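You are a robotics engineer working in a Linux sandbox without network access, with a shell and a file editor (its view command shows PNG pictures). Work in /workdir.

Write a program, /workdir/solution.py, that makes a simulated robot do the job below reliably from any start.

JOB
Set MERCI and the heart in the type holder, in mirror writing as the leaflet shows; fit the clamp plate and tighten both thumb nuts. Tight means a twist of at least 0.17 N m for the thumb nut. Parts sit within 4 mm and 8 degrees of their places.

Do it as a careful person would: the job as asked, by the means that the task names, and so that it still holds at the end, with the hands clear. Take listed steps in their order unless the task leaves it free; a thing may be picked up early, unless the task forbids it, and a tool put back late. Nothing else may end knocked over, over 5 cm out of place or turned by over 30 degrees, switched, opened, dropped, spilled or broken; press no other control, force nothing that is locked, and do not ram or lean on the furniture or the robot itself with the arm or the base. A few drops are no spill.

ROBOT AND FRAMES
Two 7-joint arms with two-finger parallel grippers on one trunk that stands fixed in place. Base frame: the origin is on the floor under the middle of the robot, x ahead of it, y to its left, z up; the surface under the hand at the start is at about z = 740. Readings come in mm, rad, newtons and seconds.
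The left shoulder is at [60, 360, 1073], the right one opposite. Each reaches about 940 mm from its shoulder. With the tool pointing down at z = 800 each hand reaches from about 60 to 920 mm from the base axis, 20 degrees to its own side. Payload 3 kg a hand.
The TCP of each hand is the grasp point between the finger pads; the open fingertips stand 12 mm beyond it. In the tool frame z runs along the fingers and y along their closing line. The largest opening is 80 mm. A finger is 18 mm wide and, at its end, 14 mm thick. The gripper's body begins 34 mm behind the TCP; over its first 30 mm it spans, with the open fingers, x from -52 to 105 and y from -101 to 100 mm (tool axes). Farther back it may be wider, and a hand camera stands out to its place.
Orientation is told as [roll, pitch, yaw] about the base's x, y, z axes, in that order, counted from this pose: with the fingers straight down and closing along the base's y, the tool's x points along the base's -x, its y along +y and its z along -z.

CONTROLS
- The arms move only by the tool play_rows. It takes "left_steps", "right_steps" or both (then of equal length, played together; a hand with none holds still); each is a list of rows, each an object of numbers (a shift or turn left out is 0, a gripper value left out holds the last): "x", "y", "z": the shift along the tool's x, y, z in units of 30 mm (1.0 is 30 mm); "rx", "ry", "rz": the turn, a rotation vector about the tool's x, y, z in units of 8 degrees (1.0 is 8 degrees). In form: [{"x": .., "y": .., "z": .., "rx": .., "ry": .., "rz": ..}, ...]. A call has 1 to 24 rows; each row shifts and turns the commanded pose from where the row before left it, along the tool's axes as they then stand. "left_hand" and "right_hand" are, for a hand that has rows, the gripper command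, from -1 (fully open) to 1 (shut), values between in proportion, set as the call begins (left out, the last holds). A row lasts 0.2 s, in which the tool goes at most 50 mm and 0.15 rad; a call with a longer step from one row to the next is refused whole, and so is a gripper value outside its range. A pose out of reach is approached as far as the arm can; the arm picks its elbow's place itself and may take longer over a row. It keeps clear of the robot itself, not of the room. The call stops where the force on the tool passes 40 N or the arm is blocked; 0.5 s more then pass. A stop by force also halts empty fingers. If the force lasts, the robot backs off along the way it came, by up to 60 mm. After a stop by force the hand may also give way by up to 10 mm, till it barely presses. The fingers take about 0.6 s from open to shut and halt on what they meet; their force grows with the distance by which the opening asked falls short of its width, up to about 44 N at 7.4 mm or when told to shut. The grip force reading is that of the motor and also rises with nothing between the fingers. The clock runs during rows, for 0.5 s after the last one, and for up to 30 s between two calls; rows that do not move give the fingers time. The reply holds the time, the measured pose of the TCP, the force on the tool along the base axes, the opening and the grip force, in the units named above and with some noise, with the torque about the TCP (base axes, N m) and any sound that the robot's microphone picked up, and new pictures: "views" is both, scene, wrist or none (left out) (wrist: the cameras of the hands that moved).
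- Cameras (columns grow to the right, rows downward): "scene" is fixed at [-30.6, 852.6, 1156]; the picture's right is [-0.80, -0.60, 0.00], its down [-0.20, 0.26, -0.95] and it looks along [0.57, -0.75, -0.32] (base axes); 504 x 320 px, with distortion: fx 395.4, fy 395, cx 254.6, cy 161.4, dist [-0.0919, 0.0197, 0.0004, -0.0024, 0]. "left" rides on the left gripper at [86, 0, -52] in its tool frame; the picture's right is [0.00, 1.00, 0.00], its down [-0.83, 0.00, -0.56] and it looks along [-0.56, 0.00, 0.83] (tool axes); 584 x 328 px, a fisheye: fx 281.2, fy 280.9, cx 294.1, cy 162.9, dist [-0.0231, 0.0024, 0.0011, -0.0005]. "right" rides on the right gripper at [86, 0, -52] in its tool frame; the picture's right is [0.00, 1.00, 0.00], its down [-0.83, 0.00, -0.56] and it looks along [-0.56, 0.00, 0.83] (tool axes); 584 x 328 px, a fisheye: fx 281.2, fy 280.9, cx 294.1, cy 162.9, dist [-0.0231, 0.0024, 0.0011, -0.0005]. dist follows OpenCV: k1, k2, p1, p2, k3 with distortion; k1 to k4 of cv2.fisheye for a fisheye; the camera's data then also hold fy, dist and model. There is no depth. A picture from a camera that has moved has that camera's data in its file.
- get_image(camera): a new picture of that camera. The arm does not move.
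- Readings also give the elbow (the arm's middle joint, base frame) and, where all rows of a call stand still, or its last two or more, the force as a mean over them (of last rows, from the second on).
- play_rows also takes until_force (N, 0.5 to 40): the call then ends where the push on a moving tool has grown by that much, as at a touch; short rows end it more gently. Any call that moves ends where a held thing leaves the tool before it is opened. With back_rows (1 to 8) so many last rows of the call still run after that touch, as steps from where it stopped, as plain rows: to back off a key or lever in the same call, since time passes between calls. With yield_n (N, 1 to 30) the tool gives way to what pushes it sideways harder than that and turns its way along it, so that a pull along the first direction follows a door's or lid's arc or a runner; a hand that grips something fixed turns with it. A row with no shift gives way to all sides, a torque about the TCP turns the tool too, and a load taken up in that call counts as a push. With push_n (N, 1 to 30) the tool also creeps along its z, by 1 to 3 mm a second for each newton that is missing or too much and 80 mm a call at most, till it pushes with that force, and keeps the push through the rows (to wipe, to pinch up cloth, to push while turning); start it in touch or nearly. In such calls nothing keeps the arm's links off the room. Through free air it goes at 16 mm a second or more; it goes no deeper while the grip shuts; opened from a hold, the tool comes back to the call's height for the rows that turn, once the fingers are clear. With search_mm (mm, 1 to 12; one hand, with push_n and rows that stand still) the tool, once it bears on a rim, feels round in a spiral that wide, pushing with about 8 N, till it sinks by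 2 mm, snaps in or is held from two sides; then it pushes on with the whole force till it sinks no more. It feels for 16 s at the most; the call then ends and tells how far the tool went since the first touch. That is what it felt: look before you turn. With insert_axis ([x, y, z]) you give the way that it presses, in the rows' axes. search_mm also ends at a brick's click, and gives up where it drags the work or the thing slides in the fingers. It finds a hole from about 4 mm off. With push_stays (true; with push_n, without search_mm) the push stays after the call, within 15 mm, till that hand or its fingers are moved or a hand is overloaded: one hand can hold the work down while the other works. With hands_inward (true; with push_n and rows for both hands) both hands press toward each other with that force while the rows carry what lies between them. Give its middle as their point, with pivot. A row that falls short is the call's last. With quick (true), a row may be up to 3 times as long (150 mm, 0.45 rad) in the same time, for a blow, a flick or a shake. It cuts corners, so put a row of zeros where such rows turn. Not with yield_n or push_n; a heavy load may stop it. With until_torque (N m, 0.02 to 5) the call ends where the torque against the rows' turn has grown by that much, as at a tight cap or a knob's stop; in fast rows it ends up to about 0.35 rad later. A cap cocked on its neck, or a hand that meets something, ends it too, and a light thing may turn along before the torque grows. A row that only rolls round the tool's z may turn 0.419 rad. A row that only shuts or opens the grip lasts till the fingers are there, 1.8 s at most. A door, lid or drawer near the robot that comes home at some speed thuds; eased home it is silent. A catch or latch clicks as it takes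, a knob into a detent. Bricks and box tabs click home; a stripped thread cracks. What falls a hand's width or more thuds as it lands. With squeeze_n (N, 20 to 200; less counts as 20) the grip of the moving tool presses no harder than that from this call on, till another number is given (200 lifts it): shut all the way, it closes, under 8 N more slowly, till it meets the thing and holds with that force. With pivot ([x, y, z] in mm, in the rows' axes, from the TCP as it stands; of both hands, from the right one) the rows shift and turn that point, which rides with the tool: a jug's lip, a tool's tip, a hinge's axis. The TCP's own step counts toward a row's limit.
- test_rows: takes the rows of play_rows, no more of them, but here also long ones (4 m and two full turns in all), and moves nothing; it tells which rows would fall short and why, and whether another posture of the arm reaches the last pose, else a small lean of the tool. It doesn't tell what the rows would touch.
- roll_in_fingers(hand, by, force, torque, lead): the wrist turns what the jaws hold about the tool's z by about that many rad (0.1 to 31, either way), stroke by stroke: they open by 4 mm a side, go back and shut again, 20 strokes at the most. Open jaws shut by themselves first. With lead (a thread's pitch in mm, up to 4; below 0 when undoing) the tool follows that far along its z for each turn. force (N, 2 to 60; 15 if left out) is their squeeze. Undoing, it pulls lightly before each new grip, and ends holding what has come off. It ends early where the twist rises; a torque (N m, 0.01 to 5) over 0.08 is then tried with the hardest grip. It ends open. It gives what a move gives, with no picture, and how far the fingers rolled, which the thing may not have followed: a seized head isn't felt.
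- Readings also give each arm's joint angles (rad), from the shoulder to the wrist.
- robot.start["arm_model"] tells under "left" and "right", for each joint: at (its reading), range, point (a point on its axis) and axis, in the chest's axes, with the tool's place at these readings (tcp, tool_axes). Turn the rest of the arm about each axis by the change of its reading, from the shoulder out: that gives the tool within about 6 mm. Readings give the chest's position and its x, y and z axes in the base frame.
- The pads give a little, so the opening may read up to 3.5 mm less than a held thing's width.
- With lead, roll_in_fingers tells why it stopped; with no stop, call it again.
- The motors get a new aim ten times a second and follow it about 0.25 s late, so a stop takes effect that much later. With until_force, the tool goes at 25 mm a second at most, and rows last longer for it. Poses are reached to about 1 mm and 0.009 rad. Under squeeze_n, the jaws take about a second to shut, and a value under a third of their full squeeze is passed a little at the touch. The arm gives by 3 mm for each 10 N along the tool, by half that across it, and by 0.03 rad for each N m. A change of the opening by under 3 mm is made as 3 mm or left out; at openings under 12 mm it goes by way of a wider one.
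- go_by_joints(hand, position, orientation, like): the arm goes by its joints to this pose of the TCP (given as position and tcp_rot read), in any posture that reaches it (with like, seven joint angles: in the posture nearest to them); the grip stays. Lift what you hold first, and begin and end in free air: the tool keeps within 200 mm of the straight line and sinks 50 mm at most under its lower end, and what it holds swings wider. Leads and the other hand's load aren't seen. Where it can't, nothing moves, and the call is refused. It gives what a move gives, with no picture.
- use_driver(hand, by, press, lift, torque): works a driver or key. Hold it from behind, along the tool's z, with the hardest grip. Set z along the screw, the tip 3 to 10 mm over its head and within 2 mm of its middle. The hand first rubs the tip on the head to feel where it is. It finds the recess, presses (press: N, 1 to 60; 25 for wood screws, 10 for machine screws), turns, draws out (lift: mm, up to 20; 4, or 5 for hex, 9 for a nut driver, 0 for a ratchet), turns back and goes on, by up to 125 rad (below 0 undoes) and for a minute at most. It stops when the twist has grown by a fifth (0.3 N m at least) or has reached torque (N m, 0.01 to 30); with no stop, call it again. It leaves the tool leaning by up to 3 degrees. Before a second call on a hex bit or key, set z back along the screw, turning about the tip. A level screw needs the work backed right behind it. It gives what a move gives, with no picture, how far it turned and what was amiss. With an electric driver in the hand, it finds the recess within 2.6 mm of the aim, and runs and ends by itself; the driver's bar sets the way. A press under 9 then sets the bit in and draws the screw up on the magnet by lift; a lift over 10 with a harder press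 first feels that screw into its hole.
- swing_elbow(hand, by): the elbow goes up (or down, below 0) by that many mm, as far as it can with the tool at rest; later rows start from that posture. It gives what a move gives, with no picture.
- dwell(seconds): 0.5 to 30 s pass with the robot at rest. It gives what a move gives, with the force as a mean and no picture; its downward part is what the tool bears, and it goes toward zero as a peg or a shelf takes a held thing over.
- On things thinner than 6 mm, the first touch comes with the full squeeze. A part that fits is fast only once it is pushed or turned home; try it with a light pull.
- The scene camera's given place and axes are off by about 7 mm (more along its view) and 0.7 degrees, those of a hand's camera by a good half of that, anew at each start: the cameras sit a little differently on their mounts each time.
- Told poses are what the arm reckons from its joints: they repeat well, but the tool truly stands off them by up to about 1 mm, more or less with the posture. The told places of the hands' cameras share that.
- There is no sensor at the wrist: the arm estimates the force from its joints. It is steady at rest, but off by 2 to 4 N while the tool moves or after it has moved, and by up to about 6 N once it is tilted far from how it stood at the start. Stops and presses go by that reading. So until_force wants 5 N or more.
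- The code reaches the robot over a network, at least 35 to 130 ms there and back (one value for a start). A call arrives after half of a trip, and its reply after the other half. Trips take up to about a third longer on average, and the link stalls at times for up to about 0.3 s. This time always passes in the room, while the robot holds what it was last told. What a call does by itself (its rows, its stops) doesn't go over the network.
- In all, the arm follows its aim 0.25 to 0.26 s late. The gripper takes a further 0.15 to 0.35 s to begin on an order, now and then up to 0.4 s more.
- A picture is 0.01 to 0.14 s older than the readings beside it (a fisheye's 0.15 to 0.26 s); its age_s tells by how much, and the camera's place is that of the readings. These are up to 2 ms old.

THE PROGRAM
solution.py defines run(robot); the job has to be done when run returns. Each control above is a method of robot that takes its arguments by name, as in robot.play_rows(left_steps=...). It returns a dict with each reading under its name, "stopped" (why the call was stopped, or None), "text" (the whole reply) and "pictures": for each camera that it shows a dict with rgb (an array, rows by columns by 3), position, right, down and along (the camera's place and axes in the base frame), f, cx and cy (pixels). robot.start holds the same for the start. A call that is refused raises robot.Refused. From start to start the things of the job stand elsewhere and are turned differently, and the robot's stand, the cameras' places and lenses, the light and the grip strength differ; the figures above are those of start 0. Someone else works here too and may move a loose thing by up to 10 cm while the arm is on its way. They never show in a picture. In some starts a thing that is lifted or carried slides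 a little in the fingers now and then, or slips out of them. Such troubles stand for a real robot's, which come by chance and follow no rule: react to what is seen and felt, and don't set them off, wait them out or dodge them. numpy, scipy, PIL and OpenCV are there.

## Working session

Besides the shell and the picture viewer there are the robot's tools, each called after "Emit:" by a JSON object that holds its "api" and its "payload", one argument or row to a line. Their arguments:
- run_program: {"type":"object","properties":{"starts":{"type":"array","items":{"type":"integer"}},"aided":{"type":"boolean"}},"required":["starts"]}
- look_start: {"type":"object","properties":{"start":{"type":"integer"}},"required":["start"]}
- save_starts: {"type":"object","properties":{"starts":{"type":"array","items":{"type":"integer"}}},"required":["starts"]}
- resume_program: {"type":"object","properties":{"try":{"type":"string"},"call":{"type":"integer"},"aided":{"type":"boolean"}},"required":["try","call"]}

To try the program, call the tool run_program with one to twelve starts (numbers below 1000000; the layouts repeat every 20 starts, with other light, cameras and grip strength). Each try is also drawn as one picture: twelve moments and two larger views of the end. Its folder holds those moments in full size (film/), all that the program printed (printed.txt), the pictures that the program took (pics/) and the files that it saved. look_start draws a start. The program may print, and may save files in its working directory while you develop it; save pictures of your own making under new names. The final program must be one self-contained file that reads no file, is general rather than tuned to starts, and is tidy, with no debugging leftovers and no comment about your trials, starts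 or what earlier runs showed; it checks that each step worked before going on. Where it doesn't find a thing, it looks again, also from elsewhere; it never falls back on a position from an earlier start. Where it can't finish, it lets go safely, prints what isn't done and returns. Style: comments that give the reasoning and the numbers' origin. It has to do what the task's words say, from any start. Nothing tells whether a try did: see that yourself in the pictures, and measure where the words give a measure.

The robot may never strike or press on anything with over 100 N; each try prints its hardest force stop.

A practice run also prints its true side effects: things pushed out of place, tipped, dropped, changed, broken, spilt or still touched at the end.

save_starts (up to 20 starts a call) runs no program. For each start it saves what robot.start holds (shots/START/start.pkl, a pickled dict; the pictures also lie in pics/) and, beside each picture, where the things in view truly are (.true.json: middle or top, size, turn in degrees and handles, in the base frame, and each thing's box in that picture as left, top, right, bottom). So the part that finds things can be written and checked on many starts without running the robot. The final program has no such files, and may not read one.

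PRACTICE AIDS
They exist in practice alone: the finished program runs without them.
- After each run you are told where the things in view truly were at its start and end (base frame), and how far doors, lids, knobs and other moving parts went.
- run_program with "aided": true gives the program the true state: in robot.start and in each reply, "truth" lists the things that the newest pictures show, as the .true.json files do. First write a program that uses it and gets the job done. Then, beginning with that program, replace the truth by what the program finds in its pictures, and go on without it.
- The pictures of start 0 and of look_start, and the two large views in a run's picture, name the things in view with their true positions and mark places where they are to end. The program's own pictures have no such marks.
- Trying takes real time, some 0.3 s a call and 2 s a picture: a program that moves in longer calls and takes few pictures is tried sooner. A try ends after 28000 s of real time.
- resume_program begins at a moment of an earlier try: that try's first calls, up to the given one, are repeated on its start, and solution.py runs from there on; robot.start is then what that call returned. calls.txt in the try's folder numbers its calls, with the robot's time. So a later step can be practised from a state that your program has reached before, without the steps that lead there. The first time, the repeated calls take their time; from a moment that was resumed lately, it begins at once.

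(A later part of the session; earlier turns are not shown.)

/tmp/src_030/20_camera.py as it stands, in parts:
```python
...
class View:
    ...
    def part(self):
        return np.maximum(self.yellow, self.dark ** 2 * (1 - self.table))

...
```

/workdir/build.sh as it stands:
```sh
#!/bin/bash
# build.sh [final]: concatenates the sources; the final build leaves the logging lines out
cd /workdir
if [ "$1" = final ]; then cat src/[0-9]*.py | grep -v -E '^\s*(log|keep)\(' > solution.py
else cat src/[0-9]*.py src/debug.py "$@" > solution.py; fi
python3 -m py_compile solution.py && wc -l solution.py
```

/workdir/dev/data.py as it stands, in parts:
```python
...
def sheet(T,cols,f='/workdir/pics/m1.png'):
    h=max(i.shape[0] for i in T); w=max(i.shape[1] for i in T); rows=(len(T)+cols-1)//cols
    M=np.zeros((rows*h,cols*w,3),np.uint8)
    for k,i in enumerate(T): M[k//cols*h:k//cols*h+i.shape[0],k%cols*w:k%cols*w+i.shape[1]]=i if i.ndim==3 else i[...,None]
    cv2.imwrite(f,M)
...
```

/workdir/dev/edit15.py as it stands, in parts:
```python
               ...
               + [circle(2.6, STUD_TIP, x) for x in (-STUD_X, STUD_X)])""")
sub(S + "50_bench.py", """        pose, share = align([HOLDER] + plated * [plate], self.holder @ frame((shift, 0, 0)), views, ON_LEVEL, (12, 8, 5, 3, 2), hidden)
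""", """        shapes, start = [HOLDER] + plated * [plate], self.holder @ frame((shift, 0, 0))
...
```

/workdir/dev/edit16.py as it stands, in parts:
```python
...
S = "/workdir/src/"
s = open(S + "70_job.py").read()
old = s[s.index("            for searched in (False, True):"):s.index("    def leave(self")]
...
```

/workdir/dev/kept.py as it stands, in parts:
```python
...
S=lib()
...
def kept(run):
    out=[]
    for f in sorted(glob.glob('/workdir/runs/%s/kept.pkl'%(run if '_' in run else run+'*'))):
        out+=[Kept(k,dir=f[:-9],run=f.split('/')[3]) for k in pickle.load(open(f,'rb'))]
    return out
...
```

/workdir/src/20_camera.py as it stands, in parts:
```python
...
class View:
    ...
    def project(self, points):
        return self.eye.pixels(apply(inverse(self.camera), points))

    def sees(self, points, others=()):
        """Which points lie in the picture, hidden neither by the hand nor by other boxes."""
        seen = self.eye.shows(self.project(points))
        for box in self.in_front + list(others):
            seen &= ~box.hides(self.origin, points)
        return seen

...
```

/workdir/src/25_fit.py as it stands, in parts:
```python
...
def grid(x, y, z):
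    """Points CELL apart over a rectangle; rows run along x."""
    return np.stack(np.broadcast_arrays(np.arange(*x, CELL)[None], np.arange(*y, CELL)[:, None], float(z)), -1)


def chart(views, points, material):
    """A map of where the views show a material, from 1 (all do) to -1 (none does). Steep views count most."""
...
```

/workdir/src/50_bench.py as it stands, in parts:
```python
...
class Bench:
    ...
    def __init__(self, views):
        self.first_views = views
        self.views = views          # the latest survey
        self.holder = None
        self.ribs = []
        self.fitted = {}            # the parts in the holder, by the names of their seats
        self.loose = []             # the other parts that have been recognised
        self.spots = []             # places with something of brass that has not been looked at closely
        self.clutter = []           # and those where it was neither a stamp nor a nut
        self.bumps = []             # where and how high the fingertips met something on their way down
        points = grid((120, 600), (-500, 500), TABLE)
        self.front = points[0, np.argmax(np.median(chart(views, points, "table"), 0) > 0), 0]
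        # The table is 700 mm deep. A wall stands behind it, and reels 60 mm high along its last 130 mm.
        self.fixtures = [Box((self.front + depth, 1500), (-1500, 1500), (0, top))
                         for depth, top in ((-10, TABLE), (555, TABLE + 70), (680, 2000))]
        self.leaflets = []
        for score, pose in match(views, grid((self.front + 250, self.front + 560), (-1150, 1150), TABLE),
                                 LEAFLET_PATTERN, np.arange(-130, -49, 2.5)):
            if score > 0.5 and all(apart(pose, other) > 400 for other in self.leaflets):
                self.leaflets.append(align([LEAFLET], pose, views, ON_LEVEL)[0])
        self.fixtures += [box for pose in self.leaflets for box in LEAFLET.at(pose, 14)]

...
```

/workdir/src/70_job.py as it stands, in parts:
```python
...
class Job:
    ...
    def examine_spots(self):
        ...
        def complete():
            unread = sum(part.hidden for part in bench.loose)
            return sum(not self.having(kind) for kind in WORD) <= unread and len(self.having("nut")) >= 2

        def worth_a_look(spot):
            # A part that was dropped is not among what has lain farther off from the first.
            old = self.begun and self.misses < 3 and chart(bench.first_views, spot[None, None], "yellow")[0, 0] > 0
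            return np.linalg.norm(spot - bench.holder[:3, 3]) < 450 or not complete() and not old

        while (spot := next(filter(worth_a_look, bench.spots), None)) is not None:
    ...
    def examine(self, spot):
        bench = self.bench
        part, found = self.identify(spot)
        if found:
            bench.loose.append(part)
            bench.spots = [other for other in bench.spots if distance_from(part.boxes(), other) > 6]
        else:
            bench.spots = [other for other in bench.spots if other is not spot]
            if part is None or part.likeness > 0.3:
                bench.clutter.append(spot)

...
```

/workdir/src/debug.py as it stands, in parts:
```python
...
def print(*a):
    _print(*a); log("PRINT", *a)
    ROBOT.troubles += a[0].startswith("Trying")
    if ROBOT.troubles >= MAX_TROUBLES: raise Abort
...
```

Emit:
{"api": "run_program", "payload": {
  "starts": [44,53,54,55,56,57,58],
  "aided": true
}}

```text
start 44: the program ran to its end; ended at 1322 s after 515 calls; force stops 0; side effects: none; picture: runs/031_start44/film.png
truly, at the start (base frame, mm): type holder middle [463.0, 32.0, 757.0], turned -92.0 degrees; heart stamp middle [563.0, 159.0, 754.0], turned -125.0 degrees; letter i stamp middle [338.0, 53.0, 754.0], turned -115.0 degrees; letter c stamp middle [325.0, 255.0, 754.0], turned 89.0 degrees; letter r stamp middle [319.0, 191.0, 754.0], turned 171.0 degrees; letter e stamp middle [340.0, 10.0, 754.0], turned 136.0 degrees; letter m stamp middle [357.0, 432.0, 754.0], turned -18.0 degrees; clamp plate middle [386.0, -217.0, 756.0], turned -92.0 degrees; thumb nut middle [301.0, -133.0, 751.0], turned -47.0 degrees; thumb nut middle [495.0, -157.0, 746.0], turned -166.0 degrees; letter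 a stamp middle [424.0, 311.0, 760.0], turned -90.0 degrees; clamp rest middle [356.0, -217.0, 747.0], turned -92.0 degrees; letter l stamp middle [486.0, 259.0, 760.0], turned -90.0 degrees; type board middle [455.0, 285.0, 743.0], turned -90.0 degrees; small flower middle [434.0, 627.0, 758.0], turned -22.0 degrees; small flower middle [367.0, 593.0, 758.0], turned -56.0 degrees
truly, at the end (base frame, mm): type holder middle [461.0, 28.0, 757.0], turned -93.0 degrees; heart stamp middle [412.0, 65.0, 766.0], turned -93.0 degrees; letter i stamp middle [411.0, 49.0, 766.0], turned -93.0 degrees; letter c stamp middle [411.0, 36.0, 766.0], turned -93.0 degrees; letter r stamp middle [410.0, 22.0, 766.0], turned -93.0 degrees; letter e stamp middle [410.0, 8.0, 766.0], turned -93.0 degrees; letter m stamp middle [409.0, -7.0, 766.0], turned -93.0 degrees; clamp plate middle [411.0, 31.0, 762.0], turned -93.0 degrees; thumb nut middle [407.0, -38.0, 770.0], turned -109.0 degrees; thumb nut middle [414.0, 98.0, 770.0], turned -173.0 degrees; keychain bar middle [465.0, -770.0, 814.0], turned -90.0 degrees; new bead middle [428.0, -641.0, 757.0], turned -90.0 degrees; end knob middle [428.0, -587.0, 755.0], turned -90.0 degrees; large bead middle [482.0, -641.0, 757.0], turned -90.0 degrees; cracked bead middle [482.0, -587.0, 757.0], turned -90.0 degrees; small bead middle [428.0, -533.0, 754.0], turned -90.0 degrees
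Done: the type is set and clamped.

start 53: the program ran to its end; ended at 1407 s after 590 calls; force stops 0; side effects: none; picture: runs/031_start53/film.png
truly, at the start (base frame, mm): type holder middle [466.0, 2.0, 757.0], turned -86.0 degrees; heart stamp middle [544.0, 401.0, 754.0], turned -147.0 degrees; letter i stamp middle [326.0, -54.0, 754.0], turned -32.0 degrees; letter c stamp middle [686.0, 231.0, 754.0], turned -26.0 degrees; letter r stamp middle [567.0, 251.0, 754.0], turned 119.0 degrees; letter e stamp middle [538.0, 141.0, 754.0], turned 8.0 degrees; letter m stamp middle [530.0, 201.0, 754.0], turned -162.0 degrees; clamp plate middle [505.0, -292.0, 756.0], turned -100.0 degrees; thumb nut middle [362.0, -233.0, 746.0], turned -78.0 degrees; thumb nut middle [546.0, -152.0, 746.0], turned -164.0 degrees; letter l stamp middle [486.0, 209.0, 760.0], turned -90.0 degrees; letter a stamp middle [424.0, 261.0, 760.0], turned -90.0 degrees; type board middle [455.0, 235.0, 743.0], turned -90.0 degrees; leaflet middle [707.0, -44.0, 873.0], turned -88.0 degrees; clamp rest middle [476.0, -286.0, 747.0], turned -100.0 degrees; twine reel middle [860.0, 350.0, 770.0], turned -20.0 degrees
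truly, at the end (base frame, mm): type holder middle [465.0, 0.0, 757.0], turned -86.0 degrees; heart stamp middle [412.0, 33.0, 766.0], turned -86.0 degrees; letter i stamp middle [414.0, 16.0, 766.0], turned -86.0 degrees; letter c stamp middle [415.0, 3.0, 766.0], turned -86.0 degrees; letter r stamp middle [416.0, -12.0, 766.0], turned -86.0 degrees; letter e stamp middle [417.0, -25.0, 766.0], turned -86.0 degrees; letter m stamp middle [418.0, -41.0, 766.0], turned -86.0 degrees; clamp plate middle [416.0, -4.0, 762.0], turned -86.0 degrees; thumb nut middle [410.0, 64.0, 770.0], turned -84.0 degrees; thumb nut middle [420.0, -72.0, 770.0], turned 140.0 degrees; small flower middle [367.0, 675.0, 758.0], turned -90.0 degrees; small flower middle [367.0, 609.0, 758.0], turned -73.0 degrees; small flower middle [434.0, 642.0, 758.0], turned -39.0 degrees; new bead middle [428.0, -691.0, 757.0], turned -90.0 degrees; end knob middle [428.0, -637.0, 755.0], turned -90.0 degrees; small flower middle [367.0, 543.0, 758.0], turned -56.0 degrees
Trying to set the stamp C: the left arm was stopped in row 4 (left hand): the held thing left the tool; the commanded pose is now the measured one.
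Done: the type is set and clamped.

start 54: the program ran to its end; ended at 1777 s after 827 calls; force stops 0; side effects: none; picture: runs/031_start54/film.png
truly, at the start (base frame, mm): type holder middle [599.0, -95.0, 757.0], turned -93.0 degrees; heart stamp middle [575.0, 368.0, 754.0], turned 145.0 degrees; letter i stamp middle [547.0, 105.0, 760.0], turned 47.0 degrees; letter c stamp middle [747.0, 323.0, 754.0], turned 51.0 degrees; letter r stamp middle [687.0, 107.0, 754.0], turned 38.0 degrees; letter e stamp middle [429.0, 253.0, 754.0], turned 88.0 degrees; letter m stamp middle [468.0, 70.0, 754.0], turned -83.0 degrees; clamp plate middle [561.0, -331.0, 756.0], turned -96.0 degrees; thumb nut middle [473.0, -99.0, 746.0], turned -80.0 degrees; thumb nut middle [460.0, -339.0, 749.0], turned -156.0 degrees; letter a stamp middle [543.0, 172.0, 760.0], turned -89.0 degrees; letter l stamp middle [606.0, 121.0, 760.0], turned -89.0 degrees; type board middle [575.0, 147.0, 743.0], turned -89.0 degrees; clamp rest middle [531.0, -328.0, 747.0], turned -96.0 degrees; leaflet middle [836.0, 11.0, 873.0], turned -94.0 degrees; small flower middle [468.0, 493.0, 758.0], turned -56.0 degrees
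truly, at the end (base frame, mm): type holder middle [597.0, -97.0, 757.0], turned -94.0 degrees; heart stamp middle [549.0, -58.0, 766.0], turned -94.0 degrees; letter i stamp middle [548.0, -75.0, 766.0], turned 86.0 degrees; letter c stamp middle [547.0, -88.0, 766.0], turned -94.0 degrees; letter r stamp middle [546.0, -103.0, 766.0], turned -94.0 degrees; letter e stamp middle [545.0, -116.0, 766.0], turned -94.0 degrees; letter m stamp middle [544.0, -132.0, 766.0], turned -94.0 degrees; clamp plate middle [547.0, -95.0, 762.0], turned -94.0 degrees; thumb nut middle [550.0, -26.0, 770.0], turned -76.0 degrees; thumb nut middle [542.0, -162.0, 770.0], turned 153.0 degrees; small flower middle [467.0, 625.0, 758.0], turned -90.0 degrees; small flower middle [467.0, 559.0, 758.0], turned -73.0 degrees; end knob middle [528.0, -687.0, 755.0], turned -90.0 degrees; small bead middle [528.0, -633.0, 754.0], turned -90.0 degrees; new bead middle [528.0, -741.0, 757.0], turned -90.0 degrees; small flower middle [534.0, 592.0, 758.0], turned -39.0 degrees
Trying to set the stamp C: the C has slid in the fingers.
Trying to set the stamp C: not all stamps and nuts were found.
Trying to set the stamp C: not all stamps and nuts were found.
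Trying to set the stamp C: not all stamps and nuts were found.
Trying to set the stamp C: the left arm was stopped in row 4 (left hand): the held thing left the tool; the commanded pose is now the measured one.
Done: the type is set and clamped.

start 55: the program ran to its end; ended at 1664 s after 707 calls; force stops 0; side effects: none; picture: runs/031_start55/film.png
truly, at the start (base frame, mm): type holder middle [480.0, -15.0, 757.0], turned -90.0 degrees; heart stamp middle [333.0, 36.0, 754.0], turned 22.0 degrees; letter i stamp middle [265.0, 292.0, 754.0], turned -47.0 degrees; letter c stamp middle [373.0, 98.0, 754.0], turned -77.0 degrees; letter r stamp middle [303.0, 249.0, 754.0], turned -121.0 degrees; letter e stamp middle [502.0, 241.0, 754.0], turned -31.0 degrees; letter m stamp middle [562.0, 178.0, 754.0], turned 40.0 degrees; clamp plate middle [468.0, -276.0, 756.0], turned -82.0 degrees; thumb nut middle [489.0, -146.0, 746.0], turned 96.0 degrees; thumb nut middle [294.0, -206.0, 746.0], turned -53.0 degrees; leaflet middle [688.0, -77.0, 873.0], turned -87.0 degrees; letter a stamp middle [374.0, 261.0, 760.0], turned -90.0 degrees; letter l stamp middle [436.0, 209.0, 760.0], turned -90.0 degrees; type board middle [405.0, 235.0, 743.0], turned -90.0 degrees; clamp rest middle [438.0, -280.0, 747.0], turned -82.0 degrees; small flower middle [318.0, 543.0, 758.0], turned -56.0 degrees
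truly, at the end (base frame, mm): type holder middle [476.0, -24.0, 757.0], turned -88.0 degrees; heart stamp middle [425.0, 9.0, 766.0], turned -88.0 degrees; letter i stamp middle [425.0, -7.0, 766.0], turned -88.0 degrees; letter c stamp middle [426.0, -20.0, 766.0], turned -88.0 degrees; letter r stamp middle [427.0, -35.0, 766.0], turned -88.0 degrees; letter e stamp middle [427.0, -48.0, 766.0], turned -88.0 degrees; letter m stamp middle [428.0, -64.0, 766.0], turned -88.0 degrees; clamp plate middle [427.0, -27.0, 762.0], turned -88.0 degrees; thumb nut middle [429.0, -94.0, 770.0], turned 3.0 degrees; thumb nut middle [423.0, 42.0, 770.0], turned -61.0 degrees; new bead middle [378.0, -691.0, 757.0], turned -90.0 degrees; end knob middle [378.0, -637.0, 755.0], turned -90.0 degrees; keychain bar middle [415.0, -820.0, 814.0], turned -90.0 degrees; large bead middle [432.0, -691.0, 757.0], turned -90.0 degrees; cracked bead middle [432.0, -637.0, 757.0], turned -90.0 degrees; small bead middle [378.0, -583.0, 754.0], turned -90.0 degrees
Trying to set the stamp M: the left arm was stopped in row 6 (left hand): the held thing left the tool; the commanded pose is now the measured one.
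Trying to set the stamp C: the right arm was stopped in row 4 (right hand): the held thing left the tool; the commanded pose is now the measured one.
Trying to put thumb nut 2 on its stud: the nut did not go in.
Done: the type is set and clamped.

start 56: the program ran to its end; ended at 1353 s after 569 calls; force stops 0; side effects: none; picture: runs/031_start56/film.png
truly, at the start (base frame, mm): type holder middle [516.0, -15.0, 757.0], turned -13.0 degrees; heart stamp middle [497.0, 140.0, 754.0], turned 64.0 degrees; letter i stamp middle [519.0, 382.0, 754.0], turned -160.0 degrees; letter c stamp middle [455.0, 346.0, 754.0], turned -38.0 degrees; letter r stamp middle [511.0, 289.0, 747.0], turned -157.0 degrees; letter e stamp middle [445.0, 111.0, 754.0], turned -66.0 degrees; letter m stamp middle [397.0, 156.0, 754.0], turned 12.0 degrees; clamp plate middle [542.0, -246.0, 756.0], turned -112.0 degrees; thumb nut middle [647.0, -107.0, 746.0], turned 93.0 degrees; thumb nut middle [703.0, -145.0, 746.0], turned -36.0 degrees; small flower middle [468.0, 543.0, 758.0], turned -56.0 degrees; letter a stamp middle [567.0, 245.0, 760.0], turned -83.0 degrees; clamp rest middle [514.0, -234.0, 747.0], turned -112.0 degrees; small flower middle [534.0, 576.0, 758.0], turned -22.0 degrees; small flower middle [467.0, 609.0, 758.0], turned -73.0 degrees; type board middle [601.0, 223.0, 743.0], turned -83.0 degrees
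truly, at the end (base frame, mm): type holder middle [516.0, -18.0, 757.0], turned -14.0 degrees; heart stamp middle [470.0, -58.0, 766.0], turned -14.0 degrees; letter i stamp middle [486.0, -62.0, 766.0], turned 166.0 degrees; letter c stamp middle [498.0, -65.0, 766.0], turned -14.0 degrees; letter r stamp middle [513.0, -68.0, 766.0], turned -14.0 degrees; letter e stamp middle [526.0, -71.0, 766.0], turned -14.0 degrees; letter m stamp middle [541.0, -75.0, 766.0], turned -14.0 degrees; clamp plate middle [505.0, -66.0, 762.0], turned 166.0 degrees; thumb nut middle [570.0, -83.0, 770.0], turned -3.0 degrees; thumb nut middle [438.0, -50.0, 770.0], turned -61.0 degrees; new bead middle [528.0, -691.0, 757.0], turned -90.0 degrees; end knob middle [528.0, -637.0, 755.0], turned -90.0 degrees; small peg board middle [500.0, 610.0, 750.0], turned -90.0 degrees; small bead middle [528.0, -583.0, 754.0], turned -90.0 degrees; keychain bar middle [565.0, -820.0, 814.0], turned -90.0 degrees; small bead middle [528.0, -529.0, 754.0], turned -90.0 degrees
Trying to set the stamp M: the M is not where it was.
Done: the type is set and clamped.

start 57: the program ran to its end; ended at 1338 s after 533 calls; force stops 0; side effects: none; picture: runs/031_start57/film.png
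truly, at the start (base frame, mm): type holder middle [448.0, 75.0, 757.0], turned -83.0 degrees; heart stamp middle [261.0, 300.0, 754.0], turned -67.0 degrees; letter i stamp middle [540.0, 346.0, 754.0], turned -168.0 degrees; letter c stamp middle [252.0, 131.0, 754.0], turned -41.0 degrees; letter r stamp middle [437.0, 199.0, 754.0], turned -9.0 degrees; letter e stamp middle [542.0, 415.0, 754.0], turned 76.0 degrees; letter m stamp middle [302.0, 36.0, 754.0], turned -86.0 degrees; clamp plate middle [425.0, -172.0, 756.0], turned -55.0 degrees; thumb nut middle [244.0, 58.0, 746.0], turned 10.0 degrees; thumb nut middle [319.0, -166.0, 751.0], turned -92.0 degrees; letter a stamp middle [374.0, 361.0, 760.0], turned -90.0 degrees; letter l stamp middle [436.0, 309.0, 760.0], turned -90.0 degrees; type board middle [405.0, 335.0, 743.0], turned -90.0 degrees; clamp rest middle [400.0, -189.0, 747.0], turned -55.0 degrees; leaflet middle [715.0, 95.0, 873.0], turned -106.0 degrees; small flower middle [318.0, 643.0, 758.0], turned -56.0 degrees
truly, at the end (base frame, mm): type holder middle [444.0, 79.0, 757.0], turned -82.0 degrees; heart stamp middle [390.0, 107.0, 766.0], turned -82.0 degrees; letter i stamp middle [392.0, 92.0, 766.0], turned -82.0 degrees; letter c stamp middle [394.0, 78.0, 766.0], turned -82.0 degrees; letter r stamp middle [396.0, 64.0, 766.0], turned -83.0 degrees; letter e stamp middle [398.0, 51.0, 766.0], turned -83.0 degrees; letter m stamp middle [400.0, 35.0, 766.0], turned -83.0 degrees; clamp plate middle [395.0, 72.0, 762.0], turned -82.0 degrees; thumb nut middle [385.0, 140.0, 770.0], turned -48.0 degrees; thumb nut middle [403.0, 5.0, 770.0], turned -144.0 degrees; keychain bar middle [415.0, -720.0, 814.0], turned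 -90.0 degrees; small flower middle [318.0, 643.0, 758.0], turned -56.0 degrees; small flower middle [384.0, 677.0, 758.0], turned -22.0 degrees; new bead middle [378.0, -591.0, 757.0], turned -90.0 degrees; small peg board middle [350.0, 710.0, 750.0], turned -90.0 degrees; large bead middle [432.0, -591.0, 757.0], turned -90.0 degrees
Done: the type is set and clamped.

start 58: the program ran to its end; ended at 1246 s after 507 calls; force stops 0; side effects: none; picture: runs/031_start58/film.png
truly, at the start (base frame, mm): type holder middle [544.0, 6.0, 757.0], turned -86.0 degrees; heart stamp middle [487.0, 449.0, 758.0], turned -169.0 degrees; letter i stamp middle [402.0, 42.0, 754.0], turned -16.0 degrees; letter c stamp middle [371.0, 347.0, 754.0], turned -138.0 degrees; letter r stamp middle [535.0, 185.0, 754.0], turned -151.0 degrees; letter e stamp middle [389.0, 179.0, 754.0], turned 125.0 degrees; letter m stamp middle [591.0, 147.0, 754.0], turned 94.0 degrees; clamp plate middle [451.0, -201.0, 756.0], turned -70.0 degrees; thumb nut middle [572.0, -159.0, 746.0], turned 5.0 degrees; thumb nut middle [406.0, -16.0, 746.0], turned 70.0 degrees; letter l stamp middle [556.0, 303.0, 760.0], turned -90.0 degrees; letter a stamp middle [494.0, 355.0, 760.0], turned -90.0 degrees; type board middle [525.0, 329.0, 743.0], turned -90.0 degrees; leaflet middle [800.0, 40.0, 873.0], turned -92.0 degrees; small flower middle [418.0, 593.0, 758.0], turned -56.0 degrees; clamp rest middle [423.0, -211.0, 747.0], turned -70.0 degrees
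truly, at the end (base frame, mm): type holder middle [543.0, 5.0, 757.0], turned -87.0 degrees; heart stamp middle [491.0, 38.0, 766.0], turned -87.0 degrees; letter i stamp middle [492.0, 22.0, 766.0], turned -87.0 degrees; letter c stamp middle [493.0, 9.0, 766.0], turned -87.0 degrees; letter r stamp middle [494.0, -6.0, 766.0], turned -87.0 degrees; letter e stamp middle [495.0, -19.0, 766.0], turned -87.0 degrees; letter m stamp middle [495.0, -35.0, 766.0], turned -87.0 degrees; clamp plate middle [493.0, 2.0, 762.0], turned -87.0 degrees; thumb nut middle [497.0, -65.0, 770.0], turned -91.0 degrees; thumb nut middle [489.0, 70.0, 770.0], turned 29.0 degrees; small flower middle [418.0, 659.0, 758.0], turned -73.0 degrees; small flower middle [417.0, 725.0, 758.0], turned -90.0 degrees; small flower middle [418.0, 593.0, 758.0], turned -56.0 degrees; small flower middle [484.0, 692.0, 758.0], turned -39.0 degrees; keychain bar middle [515.0, -770.0, 814.0], turned -90.0 degrees; new bead middle [478.0, -641.0, 757.0], turned -90.0 degrees
Done: the type is set and clamped.
```

```bash
cd /workdir/runs; tail -qn1 031_*/log.txt; grep -c bump 031_*/log.txt; grep -h -E "press [A-Za-z]+ 10|search" 031_*/log.txt | cut -c1-170; echo; awk '/STEP set the stamp C/{f=1} f{print} /STEP set the stamp I/{exit}' 031_start54/log.txt | cut -c1-190 | grep -v "in place" | head -90
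```

```text
 515  1322 real time 1452.84 in calls 1380.54 MB 310
 590  1407 real time 1535.72 in calls 1429.07 MB 402
 827  1777 real time 1805.92 in calls 1658.55 MB 388
 707  1664 real time 1735.53 in calls 1624.96 MB 401
 569  1353 real time 1457.67 in calls 1368.76 MB 383
 533  1338 real time 1506.26 in calls 1427.10 MB 309
 507  1246 real time 1373.59 in calls 1299.81 MB 310
031_start44/log.txt:0
031_start53/log.txt:0
031_start54/log.txt:0
031_start55/log.txt:0
031_start56/log.txt:0
031_start57/log.txt:0
031_start58/log.txt:0
 367   650 press nut 10 4.00 3.34 [-0.2 -0.3 3.3] [-1.3 -0.7 -1.3]
 368   657 search stopped in row 3 (right hand): it sank and bears again, or is held from two sides; the commanded pose is now the measured one ['chest position: [0.0, 0.
 384   682 press nut 10 4.00 2.65 [-1.1 -0.5 2.7] [-2.1 -1.3 0.5]
 385   692 search None ['the right tool went since the first touch: [-4.5, -8.1, -0.2]']
 237   426 press nut 10 4.00 -0.29 [1.6 0.1 -0.3] [-0.6 -0.4 -0.1]
 259   459 press nut 10 4.00 3.66 [-0.4 -0.5 3.7] [0.5 0.8 1.6]
 260   477 search None ['the left tool went since the first touch: [-1.6, 2.6, -5.2]']

 143   252 STEP set the stamp C
 143   252 plan C {'fine': True} left [745.3 320.2 768.8 54.7 -0.0 -0.0] [549.7 -78.9 780.7 -92.8 0.0 0.0] [-3.0 0.0 28.8]
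 145   259 last look C True 0.84 0.69 0.89 [-0.6 0.1 0.0 0.0 0.0 -0.0]
 148   264 grip 17.40 18.00 [1.2 -0.7 0.3 -0.1 0.1 -0.3]
 150   266 hold C 0.92 [-1.5 0.0 0.0 0.0 -0.0 0.0] 17.40
 153   273 hold C 0.76 [-0.1 0.0 5.8 -0.0 -0.0 -0.0] 17.20
 153   273 PRINT Trying to set the stamp C: the C has slid in the fingers.
 192   329 find holder 0.76 0.88 [548.0 -93.3 740.0] -92.65
 192   329 PRINT Trying to set the stamp C: not all stamps and nuts were found.
 195   337 swing right [339.9 -669.9 1120.3 -20.0 -0.0 0.0] [-91.1 -457.1 1345.9] [21.4 -317.4 1394.6]
 226   376 find holder 0.75 0.99 [548.2 -93.3 740.0] -92.78
 230   383 examine [472.5 -99.4 745.5] nut False 0.00 0.94 0.00 [472.2 -99.8 745.5] 20.62 0.00
 234   390 examine [545.6 104.9 759.8] I False 0.00 0.95 0.45 [544.2 107.1 762.1] 47.50 11.88
 238   397 examine [605.8 120.9 759.8] L False 0.00 0.81 0.50 [605.0 121.1 760.3] -89.21 2.58
 242   407 examine [460.2 -339.2 749.5] nut False 0.11 0.72 0.21 [458.4 -337.7 745.5] 16.51 0.00
 246   415 examine [544.1 171.3 759.8] A False 0.01 0.82 0.45 [544.5 170.5 760.9] -90.11 4.87
 248   422 unwind right [340.1 -670.1 1120.1 -20.0 0.0 -0.0] [-14.1 -5.0 5.0 23.8 2.4 12.2 -7.0]
 253   430 examine [575.0 367.3 753.8] heart False 0.00 0.64 0.58 [574.9 366.3 752.6] -34.30 10.76
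 253   430 PRINT Trying to set the stamp C: not all stamps and nuts were found.
 256   437 swing left [340.1 669.8 1120.0 20.0 0.0 0.0] [-115.2 522.0 1295.9] [21.7 317.4 1394.7]
 287   476 find holder 0.74 0.94 [548.4 -93.4 740.0] -92.96
 289   482 neighbour nut True 0.95 0.91 1.00 [0.0 0.0 0.0]
 291   484 neighbour I True 0.70 0.96 0.91 [0.8 -0.4 0.0]
 293   486 neighbour L True 0.71 0.95 0.76 [-0.0 0.2 0.0]
 295   490 neighbour nut True 0.92 0.99 0.91 [-0.0 0.7 0.0]
 297   494 neighbour A True 0.77 0.93 0.89 [-0.8 0.0 0.0]
 301   502 neighbour heart True 0.79 0.97 0.97 [-0.8 -0.8 0.0]
 305   509 examine [472.5 -99.4 745.5] L False 0.00 0.44 0.28 [474.3 -99.4 739.8] 178.43 28.99
 309   515 examine [545.6 104.9 759.8] L False 0.00 0.67 0.34 [545.0 103.5 759.8] 53.02 0.00
 313   522 examine [605.8 120.9 759.8] L False 0.08 0.83 0.44 [604.2 119.8 761.0] -88.47 5.95
 319   536 examine [460.2 -339.2 749.5] L False 0.00 0.42 0.33 [461.0 -340.4 741.9] 17.57 0.00
 323   544 examine [544.1 171.3 759.8] E False 0.00 0.30 0.44 [545.0 172.4 756.1] 88.30 11.27
 325   552 unwind right [340.0 -670.1 1120.0 -20.0 0.0 0.0] [-9.9 -4.3 1.4 23.8 0.7 11.9 -5.5]
 330   560 examine [575.0 367.3 753.8] heart False 0.00 0.80 0.00 [574.7 366.8 753.8] 145.24 0.00
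 330   560 PRINT Trying to set the stamp C: not all stamps and nuts were found.
 333   566 unwind left [339.9 669.8 1119.9 20.0 -0.0 -0.0] [15.7 5.5 -25.1 23.8 3.3 12.4 -7.7]
 364   608 find holder 0.79 0.84 [548.2 -93.3 740.0] -92.42
 366   613 neighbour nut True 0.95 0.90 1.00 [0.6 -0.4 0.0]
 368   615 neighbour I True 0.69 0.96 1.00 [0.4 -0.6 0.0]
 370   617 neighbour L True 0.70 0.95 0.78 [0.0 0.0 0.0]
 372   621 neighbour nut True 0.92 0.99 0.92 [-0.2 0.8 0.0]
 374   624 neighbour A True 0.76 0.94 0.88 [-1.0 0.2 0.0]
 378   633 neighbour heart True 0.79 0.98 0.91 [-0.8 -0.0 0.0]
 382   639 examine [745.0 322.0 750.0] C True 0.80 0.77 0.79 [747.6 320.7 753.8] 55.08 0.00
 382   639 STEP set the stamp C
 382   639 plan C {'fine': True} left [745.9 318.2 768.8 55.1 -0.0 0.0] [548.8 -79.6 780.7 -92.4 -0.0 -0.0] [-3.0 0.0 28.8]
 385   644 last look C True 0.84 0.69 0.92 [-0.1 0.7 0.0 0.0 -0.0 0.0]
 388   649 grip 17.40 18.00 [-0.2 0.3 0.3 0.0 0.0 -0.0]
 389   650    stopped: play_rows stopped in row 4 (left hand): the held thing left the tool; the commanded pose is now the measured one
 389   650 miss stopped in row 4 (left hand): the held thing left the tool; the commanded pose is now the measured one [-0.2 0.3 0.8 -0.1 -0.1 -0.1] [745.3 318.5 818.1 55.1 -0.0 0.0] [19.1 4
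 389   650 PRINT Trying to set the stamp C: the left arm was stopped in row 4 (left hand): the held thing left the tool; the commanded pose is now the measured one.
 423   692 find holder 0.75 1.00 [548.4 -93.4 740.0] -92.86
 425   698 neighbour nut True 0.94 0.89 1.00 [0.0 0.0 0.0]
 427   700 neighbour I True 0.68 0.96 0.96 [0.6 -0.4 0.0]
 429   702 neighbour L True 0.72 0.96 0.80 [0.2 0.0 0.0]
 431   706 neighbour nut True 0.93 0.98 0.90 [-0.0 0.7 0.0]
 433   709 neighbour A True 0.77 0.95 0.86 [-0.8 0.0 0.0]
 437   718 neighbour heart True 0.78 0.98 0.98 [-0.2 0.0 0.0]
 447   740 examine [709.0 316.0 750.0] C True 0.78 0.35 0.81 [710.1 314.9 751.1] 135.09 98.05
 447   740 STEP set the stamp C
 447   740 plan C {'cramped': False} left [701.4 306.2 763.0 -134.9 50.0 0.0] [432.7 -166.1 768.3 -120.0 -38.0 0.0] [-0.0 -13.5 24.2]
 450   748 last look C True 0.88 0.00 0.91 [1.0 -0.0 0.0 -0.0 -4.1 -0.6]
 453   753 grip 14.70 15.50 [0.5 -0.4 0.2 -0.1 -0.1 -0.1]
 455   756 hold C 0.94 [-0.1 -0.0 1.2 -0.0 -0.0 -0.0] 14.70
 457   761 hold C 0.83 [0.1 0.1 0.0 -0.0 0.0 -0.0] 14.70
 465   775 examine [427.0 -176.0 755.6] C True 0.79 0.83 0.94 [429.5 -174.3 753.8] 150.69 0.00
 465   775 plan C {'fine': True} left [432.1 -175.8 768.8 -209.3 0.0 0.0] [549.1 -79.6 780.7 -92.9 -0.0 -0.0] [-3.0 0.0 28.8]
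 469   784 last look C True 0.81 0.78 0.99 [-0.2 -0.1 -0.0 0.0 -0.0 -1.6]
 472   789 grip 17.40 18.00 [-0.4 0.2 -0.3 -0.1 0.1 -0.0]
 474   791 hold C 0.83 [-1.1 -0.0 0.0 0.0 -0.0 -0.0] 17.40
 476   795 hold C 0.72 [0.1 -0.0 0.0 0.0 0.0 -0.0] 17.40
 476   795 holder 0.87 [-0.6 0.5 -0.0 -0.0 -0.0 0.2]
 479   801 press C 6 29.00 0.12 [0.0 -0.3 9.6] [0.6 0.6 0.7]
 481   804 press C 6 7.50 -0.08 [0.0 -0.2 -0.1] [-0.4 0.5 4.2]
 485   809 holder 0.75 [0.5 0.3 -0.0 0.0 0.0 0.1]
 485   809 STEP set the stamp I
```

```bash
cd /workdir/runs && awk '/STEP put thumb nut 2/{f=1} f{print} /STEP tighten/{exit}' 031_start55/log.txt | cut -c1-190 | head -60
```

```text
 371   661 STEP put thumb nut 2 on its stud
 371   661 plan nut {'fine': True} right [292.7 -207.1 755.5 56.5 20.0 0.0] [428.4 49.2 786.5 70.3 20.0 -0.0] [-1.0 0.0 15.5]
 373   664 last look nut True 0.94 0.92 0.96 [-0.4 -0.1 -0.0 0.0 0.0 0.0]
 376   670 grip 23.20 24.00 [-0.7 -0.1 -0.4 -0.0 -0.0 -0.0]
 378   672 hold nut 0.56 [0.8 -0.0 0.0 -0.0 0.0 0.0] 23.20
 380   676 hold nut 0.52 [-0.1 0.2 -0.0 -0.0 0.0 -0.0] 23.20
 380   676 holder 0.66 [0.4 -0.6 0.0 -0.0 0.0 -0.0]
 383   680 press nut 6 4.00 6.05 [-0.4 -0.2 6.1] [-1.2 -1.1 -0.5]
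 384   682 press nut 10 4.00 2.65 [-1.1 -0.5 2.7] [-2.1 -1.3 0.5]
 385   692 search None ['the right tool went since the first touch: [-4.5, -8.1, -0.2]']
 386   693 press nut 6 4.00 2.35 [-10.1 1.1 2.4] [-0.4 -1.3 -0.9]
 386   693 PRINT Trying to put thumb nut 2 on its stud: the nut did not go in.
 426   750 find holder 0.86 0.93 [425.5 -27.6 740.0] -87.72
 426   750 in place M 0.00 0.89 [-1.0 -0.6 -0.0 0.0 0.0 0.0]
 426   750 in place E 0.00 0.90 [-1.2 -0.0 0.0 0.0 0.0 0.0]
 426   750 in place R 0.00 0.95 [-1.4 -0.0 0.0 0.0 0.0 -0.8]
 426   750 in place C 0.00 0.95 [-1.8 0.2 0.0 -0.0 0.0 0.0]
 426   750 in place I 0.00 0.92 [-1.8 0.3 0.0 -0.0 0.0 -0.0]
 426   750 in place heart 0.00 0.93 [-0.1 0.4 0.0 0.0 0.0 -0.8]
 426   750 in place plate 0.81 0.00 [0.1 0.0 -0.0 -0.0 -0.0 0.1]
 426   750 in place nut 1 0.82 0.00 [-0.9 -0.2 5.5 -0.0 -0.0 0.0]
 426   750 in place nut 2 0.13 0.00 [0.1 0.1 0.3 -0.0 -0.0 -0.0]
 431   763 examine [295.0 -209.0 750.0] nut True 0.88 0.83 0.95 [293.3 -204.8 745.5] 73.63 0.00
 431   763 STEP put thumb nut 2 on its stud
 431   763 plan nut {'fine': True} left [293.3 -204.8 753.5 -61.4 0.0 0.0] [422.8 40.8 784.5 -67.7 0.0 -0.0] [0.0 0.0 13.5]
 437   780 last look nut True 0.92 0.99 0.87 [-0.3 1.1 -0.0 0.0 0.0 0.0]
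 440   785 grip 23.90 24.00 [0.5 0.1 -1.0 -0.2 -0.0 -0.0]
 442   788 hold nut 0.72 [-0.9 -0.1 0.0 0.0 0.0 -0.0] 23.90
 444   791 hold nut 0.86 [0.0 0.1 0.1 -0.0 0.0 -0.0] 23.90
 444   791 holder 0.70 [-0.3 -0.5 0.0 0.0 0.0 0.1]
 447   796 press nut 6 4.00 -0.50 [0.3 -0.1 -0.5] [1.7 -0.2 1.1]
 449   799 holder 0.76 [0.4 -0.7 -0.0 -0.0 0.0 -0.6]
 449   799 in place nut 2 0.72 0.00 [-0.1 -0.2 5.8 -0.0 -0.0 -0.0]
 449   799 STEP tighten thumb nut 1
```

```bash
cd /workdir/dev && cat data.py | head -40; cat pick.py; cat > t65.py <<'EOF'
from kept import *
K=[k for k in kept('031_start54') if k['tag']=='survey']
T=[]
for k in K[:4]:
    V=k['V']
    pts=S.grid((747-45,747+46),(321-45,321+46),750)
    y=S.chart(V,pts,'yellow'); p=S.chart(V,pts,'part')
    radius = np.linalg.norm(S.grid((-27, 28), (-27, 28), 0), axis=-1)
    disc, ring = radius < 7, (radius > 20) & (radius < 28)
    kernel = (disc / disc.sum() - ring / ring.sum()).astype(np.float32) / 2
    print(k['n'],cv2.filter2D(y,-1,kernel,borderType=cv2.BORDER_REPLICATE).max(),cv2.filter2D(p,-1,kernel,borderType=cv2.BORDER_REPLICATE).max(),[bool(v.sees(np.array([[747,321,755.]]))[0]) for v in V])
    for v in V[:4]:
        c=np.round(v.project(np.array([747,321,755.]))).astype(int)
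        im=cv2.copyMakeBorder(v.rgb[:,:,::-1],40,40,40,40,cv2.BORDER_CONSTANT)[max(0,c[1]):c[1]+80,max(0,c[0]):c[0]+80]
        im=cv2.resize(im,(240,240),interpolation=cv2.INTER_CUBIC) if im.size else np.zeros((240,240,3),np.uint8)
        T.append(im)
    T.append(cv2.cvtColor(cv2.resize(np.uint8((y+1)*127),(240,240),interpolation=cv2.INTER_NEAREST),cv2.COLOR_GRAY2BGR))
sheet(T,5)
EOF
python3 t65.py
```

```text
import pickle,glob,sys,numpy as np,cv2
np.set_printoptions(suppress=True,linewidth=200,precision=2)
RUNS={int(f.split('start')[1].split('/')[0]):f for f in ['/workdir/runs/006_start0/data.pkl']+sorted(glob.glob('/workdir/runs/014_*/data.pkl'))}
def load(s): return pickle.load(open(RUNS[s],'rb'))
def sheet(T,cols,f='/workdir/pics/m1.png'):
    h=max(i.shape[0] for i in T); w=max(i.shape[1] for i in T); rows=(len(T)+cols-1)//cols
    M=np.zeros((rows*h,cols*w,3),np.uint8)
    for k,i in enumerate(T): M[k//cols*h:k//cols*h+i.shape[0],k%cols*w:k%cols*w+i.shape[1]]=i if i.ndim==3 else i[...,None]
    cv2.imwrite(f,M)
def bgr(l): return np.ascontiguousarray(l['reply']['pictures'][l['side']]['rgb'][:,:,::-1])
def label(im,t): cv2.putText(im,t,(3,12),0,0.42,(0,0,255)); return im
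def lib(files=('10_geometry','20_camera','25_fit','30_things','35_parts','40_arm','50_bench','60_grips','70_job')):
    import types,os
    m=types.ModuleType('sol')
    for f in files:
        p='/workdir/src/%s.py'%f
        if os.path.exists(p): exec(compile(open(p).read(),p,'exec'),m.__dict__)
    return m
def tool_of(S,r,side):
    roll,pitch,yaw=np.degrees(r[side+'_tcp_rot']); return S.tool_frame(np.r_[r[side+'_position'],yaw,pitch,roll])
def views_of(S,d):
    eyes={s:S.Eye(tool_of(S,d['start'],s),d['start']['pictures'][s]) for s in ('left','right')}
    V=[]
    for l in d['log']:
        s=l['side']; r=l['reply']
        v=S.View(eyes[s],tool_of(S,r,s),r[s+'_finger_gap'],r['pictures'][s]); v.name=l['name']; v.side=s; v.truth=r.get('truth',[]); V.append(v)
    return eyes,V
def draw(S,v,items,k=2,crop=None,gamma=0.8):
    im=(255*(v.rgb[:,:,::-1]/255.)**gamma).astype(np.uint8); o=np.zeros(2)
    if crop is not None:
        c,h=crop; c=np.round(v.project(np.array(c,float))).astype(int); o=c-h
        im=cv2.copyMakeBorder(im,400,400,400,400,0)[max(0,400+o[1]):,max(0,400+o[0]):][:2*h,:2*h]
    im=cv2.resize(im,None,fx=k,fy=k,interpolation=cv2.INTER_CUBIC)
    for shape,pose,*col in items:
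        P=S.apply(pose,shape.points)
        if shape.boxes: P=P[v.sees(P,shape.at(pose,-0.2))]
        for p in (v.project(P)-o+0.5)*k-0.5:
            if np.abs(p).max()<5000: cv2.circle(im,(int(p[0]*16),int(p[1]*16)),12,col[0] if col else (0,0,255),-1,cv2.LINE_AA,4)
    return im
def ready(S,s):
# pick.py run:tag:n ...  -> montage
from kept import *
T=[]
for a in sys.argv[1:]:
    run,tag,n=a.split(':'); b,s=run.split('_')
    T+=[t for k in kept('%s_start%s'%(b,s)) if k['tag']==tag and k['n']==int(n) for t in tiles(k)]
sheet(T,min(len(T),1300//max(t.shape[1] for t in T)))
30 0.9376444 0.9376444 [False, True, True, False, True, True, True, True]
188 0.9383071 0.9383071 [False, True, True, False, False, True, True, True]
222 0.9520629 0.9520629 [True, True, True, False, True, True, True, True]
283 0.93750817 0.93750817 [False, True, True, False, True, True, True, True]
```

```bash
cd /workdir && cat > dev/edit17.py <<'EOF'
from sub import *
EOF
cat dev/sub.py; python3 - <<'EOF'
def sub(path, old, new):
    s = open(path).read()
    assert s.count(old) == 1, (path, s.count(old), old[:60])
    open(path, "w").write(s.replace(old, new))
S = "/workdir/src/"
sub(S + "50_bench.py", """        self.bumps = []  """, """        self.sites = []             # and all those where it was one
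        self.bumps = []  """)
sub(S + "70_job.py", """            # A part that was dropped is not among what has lain farther off from the first.
            old = self.begun and self.misses < 3 and chart(bench.first_views, spot[None, None], "yellow")[0, 0] > 0
            return np.linalg.norm(spot - bench.holder[:3, 3]) < 450 or not complete() and not old
""", """            if np.linalg.norm(spot - bench.holder[:3, 3]) < 450 or any(np.linalg.norm(spot - site) < 30 for site in bench.sites):
                return True
            # A part that was dropped is not among the other things that have lain farther off from the first.
            old = self.begun and self.misses < 3 and chart(bench.first_views, spot[None, None], "yellow")[0, 0] > 0
            return not complete() and not old
""")
sub(S + "70_job.py", """            bench.loose.append(part)
            bench.spots = [other""", """            bench.loose.append(part)
            bench.sites.append(part.centre)
            bench.spots = [other""")
EOF
./build.sh
```

```text
def sub(f,a,b,n=1):
    f='/workdir/src/'+f; s=open(f).read(); assert a in s,(f,a); open(f,'w').write(s.replace(a,b,n))
def between(f,a,b,new):
    """replace from the start of a up to the start of b"""
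    f='/workdir/src/'+f; s=open(f).read(); i=s.index(a); j=s.index(b,i+1) if b else len(s); open(f,'w').write(s[:i]+new+s[j:])
2194 solution.py
```

```bash
cd /workdir && for f in src/[2-7]*.py; do head -3 $f | cat -A | cut -c1-60; done; ./build.sh final; python3 -m pyflakes solution.py 2>&1 | head; python3 -m pycodestyle --max-line-length=130 solution.py 2>&1 | head -20; awk 'length>125{print FILENAME":"NR": "length}' solution.py | wc -l; awk 'length>120' solution.py | wc -l; grep -n -w K solution.py
```

```text
$
# ----------------------------------------------------------
$
$
# ----------------------------------------------------------
$
$
# ----------------------------------------------------------
$
$
# ----------------------------------------------------------
$
$
# ----------------------------------------------------------
$
$
# ----------------------------------------------------------
$
$
# ----------------------------------------------------------
$
$
# ----------------------------------------------------------
$
2075 solution.py
python3.13: No module named pyflakes
python3.13: No module named pycodestyle
15
31
```

```bash
cd /workdir && cat > dev/lint.py <<'EOF'
import ast,re,collections
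src=open('/workdir/solution.py').read(); tree=ast.parse(src)
loads=collections.Counter(); stores=collections.Counter()
for n in ast.walk(tree):
    if isinstance(n,ast.Name): (loads if isinstance(n.ctx,ast.Load) else stores)[n.id]+=1
    elif isinstance(n,ast.Attribute): (loads if isinstance(n.ctx,ast.Load) else stores)[n.attr]+=1
    elif isinstance(n,(ast.FunctionDef,ast.ClassDef)): stores[n.name]+=1
    elif isinstance(n,ast.alias): stores[n.asname or n.name]+=1
print('unused:',[k for k in stores if not loads[k] and not k.startswith('_')])
for f in ast.walk(tree):
    if isinstance(f,ast.FunctionDef):
        names=[n for n in ast.walk(f) if isinstance(n,ast.Name)]
        l={n.id for n in names if isinstance(n.ctx,ast.Load)}
        u=[n.id for n in names if isinstance(n.ctx,ast.Store) and n.id not in l and n.id!='_']+[a.arg for a in f.args.args if a.arg not in l and a.arg!='self']
        if u: print(f.name,'unused local',u)
import builtins
known=set(stores)|set(dir(builtins))|{a.arg for f in ast.walk(tree) if isinstance(f,(ast.FunctionDef,ast.Lambda)) for a in f.args.args+([f.args.kwarg] if f.args.kwarg else [])}|{h.name for h in ast.walk(tree) if isinstance(h,ast.ExceptHandler)}
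print('undefined:',{n.id for n in ast.walk(tree) if isinstance(n,ast.Name) and n.id not in known})
for i,l in enumerate(src.split('\n'),1):
    if len(l)>120: print(i,len(l),l)
EOF
python3 dev/lint.py
```

```text
unused: ['yaw_of', 'run']
undefined: set()
259 122     return [(-half_x, -half_y, z), (half_x, -half_y, z), (half_x, half_y, z), (-half_x, half_y, z), (-half_x, -half_y, z)]
296 123         other.boxes, other.points, other.tangents = self.at(pose), apply(pose, self.points), self.tangents @ pose[:3, :3].T
421 121             score = score + cv2.filter2D(charts[material], -1, kernel.astype(np.float32), borderType=cv2.BORDER_CONSTANT)
453 129                for x, y in (((-84, 84), (10, 20)), ((-84, 84), (-20, -10)), ((-84, -48.5), (-20, 20)), ((48.5, 84), (-20, 20)))],
454 127               [line for z in (0, PLATE_THICKNESS) for line in (rectangle(84, 20, z), rectangle(48.5, 10, z)[::-1])], dark=True)
472 128         for line in ([(8.8, 9.4, -3.5), (8.8, 9.3, 9)], [(8.8, 8, 9.9), (8.8, 2.5, 9.8)], [(-9.2, 2.5, -4.9), (-9.2, 8, -4.9)]):
531 122                       [circle(NUT_RADIUS, 0), circle(NUT_RADIUS, NUT_HEIGHT), circle(3, NUT_HEIGHT), circle(3.6, 0)], 1.2,
551 125     return np.c_[x[chosen], y[chosen], np.full(chosen.sum(), z)], cv2.GaussianBlur(canvas, (0, 0), 0.5 * scale)[chosen] / 255
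714 131             self.pose, self.likeness = align([PLATE], self.pose, views, np.where(free, ANYHOW, 1e-5), (14, 9, 5, 3, 2), neighbours)
755 124         x, y, radius = least_squares(lambda fit: rows @ fit - edges, (0, 0, np.median(edges)), loss="cauchy", f_scale=0.3).x
766 122         return sum(3.25 - hole_radius(face, view) for view in views if unit(apply(inverse(face), view.origin))[2] > 0.5) \
788 127     fits = [climb(merit, *turned(["nut"], frame(roll=angle), range(0, 360, 15)), patches, (1.6, 0.8)) for angle in (0, 40, 90)]
1070 122         # An elbow that had to swing out stays there, in the way of the room and the other arm, unless it is brought back.
1228 124         wide, narrow = (align(shapes, start, views, ON_LEVEL, reaches, hidden) for reaches in ((12, 8, 5, 3, 2), (4, 3, 2)))
1232 123             pose, _ = align([HOLDER], pose, views, ON_LEVEL * (0.003, 1, 1, 1, 1, 1), (3, 2), hidden + plate.at(pose, 0.8))
1236 134         """Where the holder may be: (score, pose), the likeliest first. It is on the work place before the robot, and moves little."""
1245 132                   for score, pose in match(self.views, self.area(TABLE + z + PLATE_THICKNESS), PLATE_PATTERN, range(0, 180, 5))[:2]]
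1271 122         """Places on the bare table with room all round for a part and the hand, some way apart, near the holder first."""
1292 121     """The pairs of faces to hold a thing by: (a frame between them, their half sizes along its x and z, their distance).
1326 128     area = under_finger(np.array([(half_x * u, 0, half_z * v) for u in ticks for v in ticks]), 18).mean(1) * 4 * half_x * half_z
1378 122         for index in {i for level in levels for i in scattered(places, ending & room(pose, here, level), tries, spacing)}:
1422 130     picks = [(cost + effort(way), arm, pose, grip, width, way) for cost, pose, grip, width in grips(part, goals[0], fine, cramped)
1501 122         for arm, yaw, pitch, farther in itertools.product(self.arms, range(-180, 180, 30), (30, 15, 0, -15), (0, 40, 90)):
1577 127             fits = [bench.fit_holder(views, plated, [ROW.at(pose)], shift) for plated in (False, True) for shift in (0, -8, 8)]
1601 121             # Its tilt is told to about 2 degrees, so it is taken to lean only where that is more or fits clearly better.
1631 129             if np.linalg.norm(spot - bench.holder[:3, 3]) < 450 or any(np.linalg.norm(spot - site) < 30 for site in bench.sites):
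1700 127             fits = [climb(partial(marking_match, enough=0.2), name, seat @ frame((x, 0, 0)), patches, (0.8, 0.4, 0.2), SLIDING)
1878 132         asides = [np.r_[bench.holder[:3, 1] * by, 0, 0, 0] for by in {"plate": (-50, 50), "nut": (-30, 30)}.get(plan.part.kind, ())]
1879 122         path = next(filter(None, (arm.path_to(above + aside, self.obstacles(), [above]) for aside in asides + [0])), None)
1992 130                 stopped = arm.call("roll_in_fingers", hand=arm.side, by=np.radians(2 * SWING), force=30, torque=TIGHT, lead=PITCH)
2033 128             + [(f"tighten thumb {name}", self.tighten, name) for name in NUTS if name not in self.tight or name not in fitted] \
```

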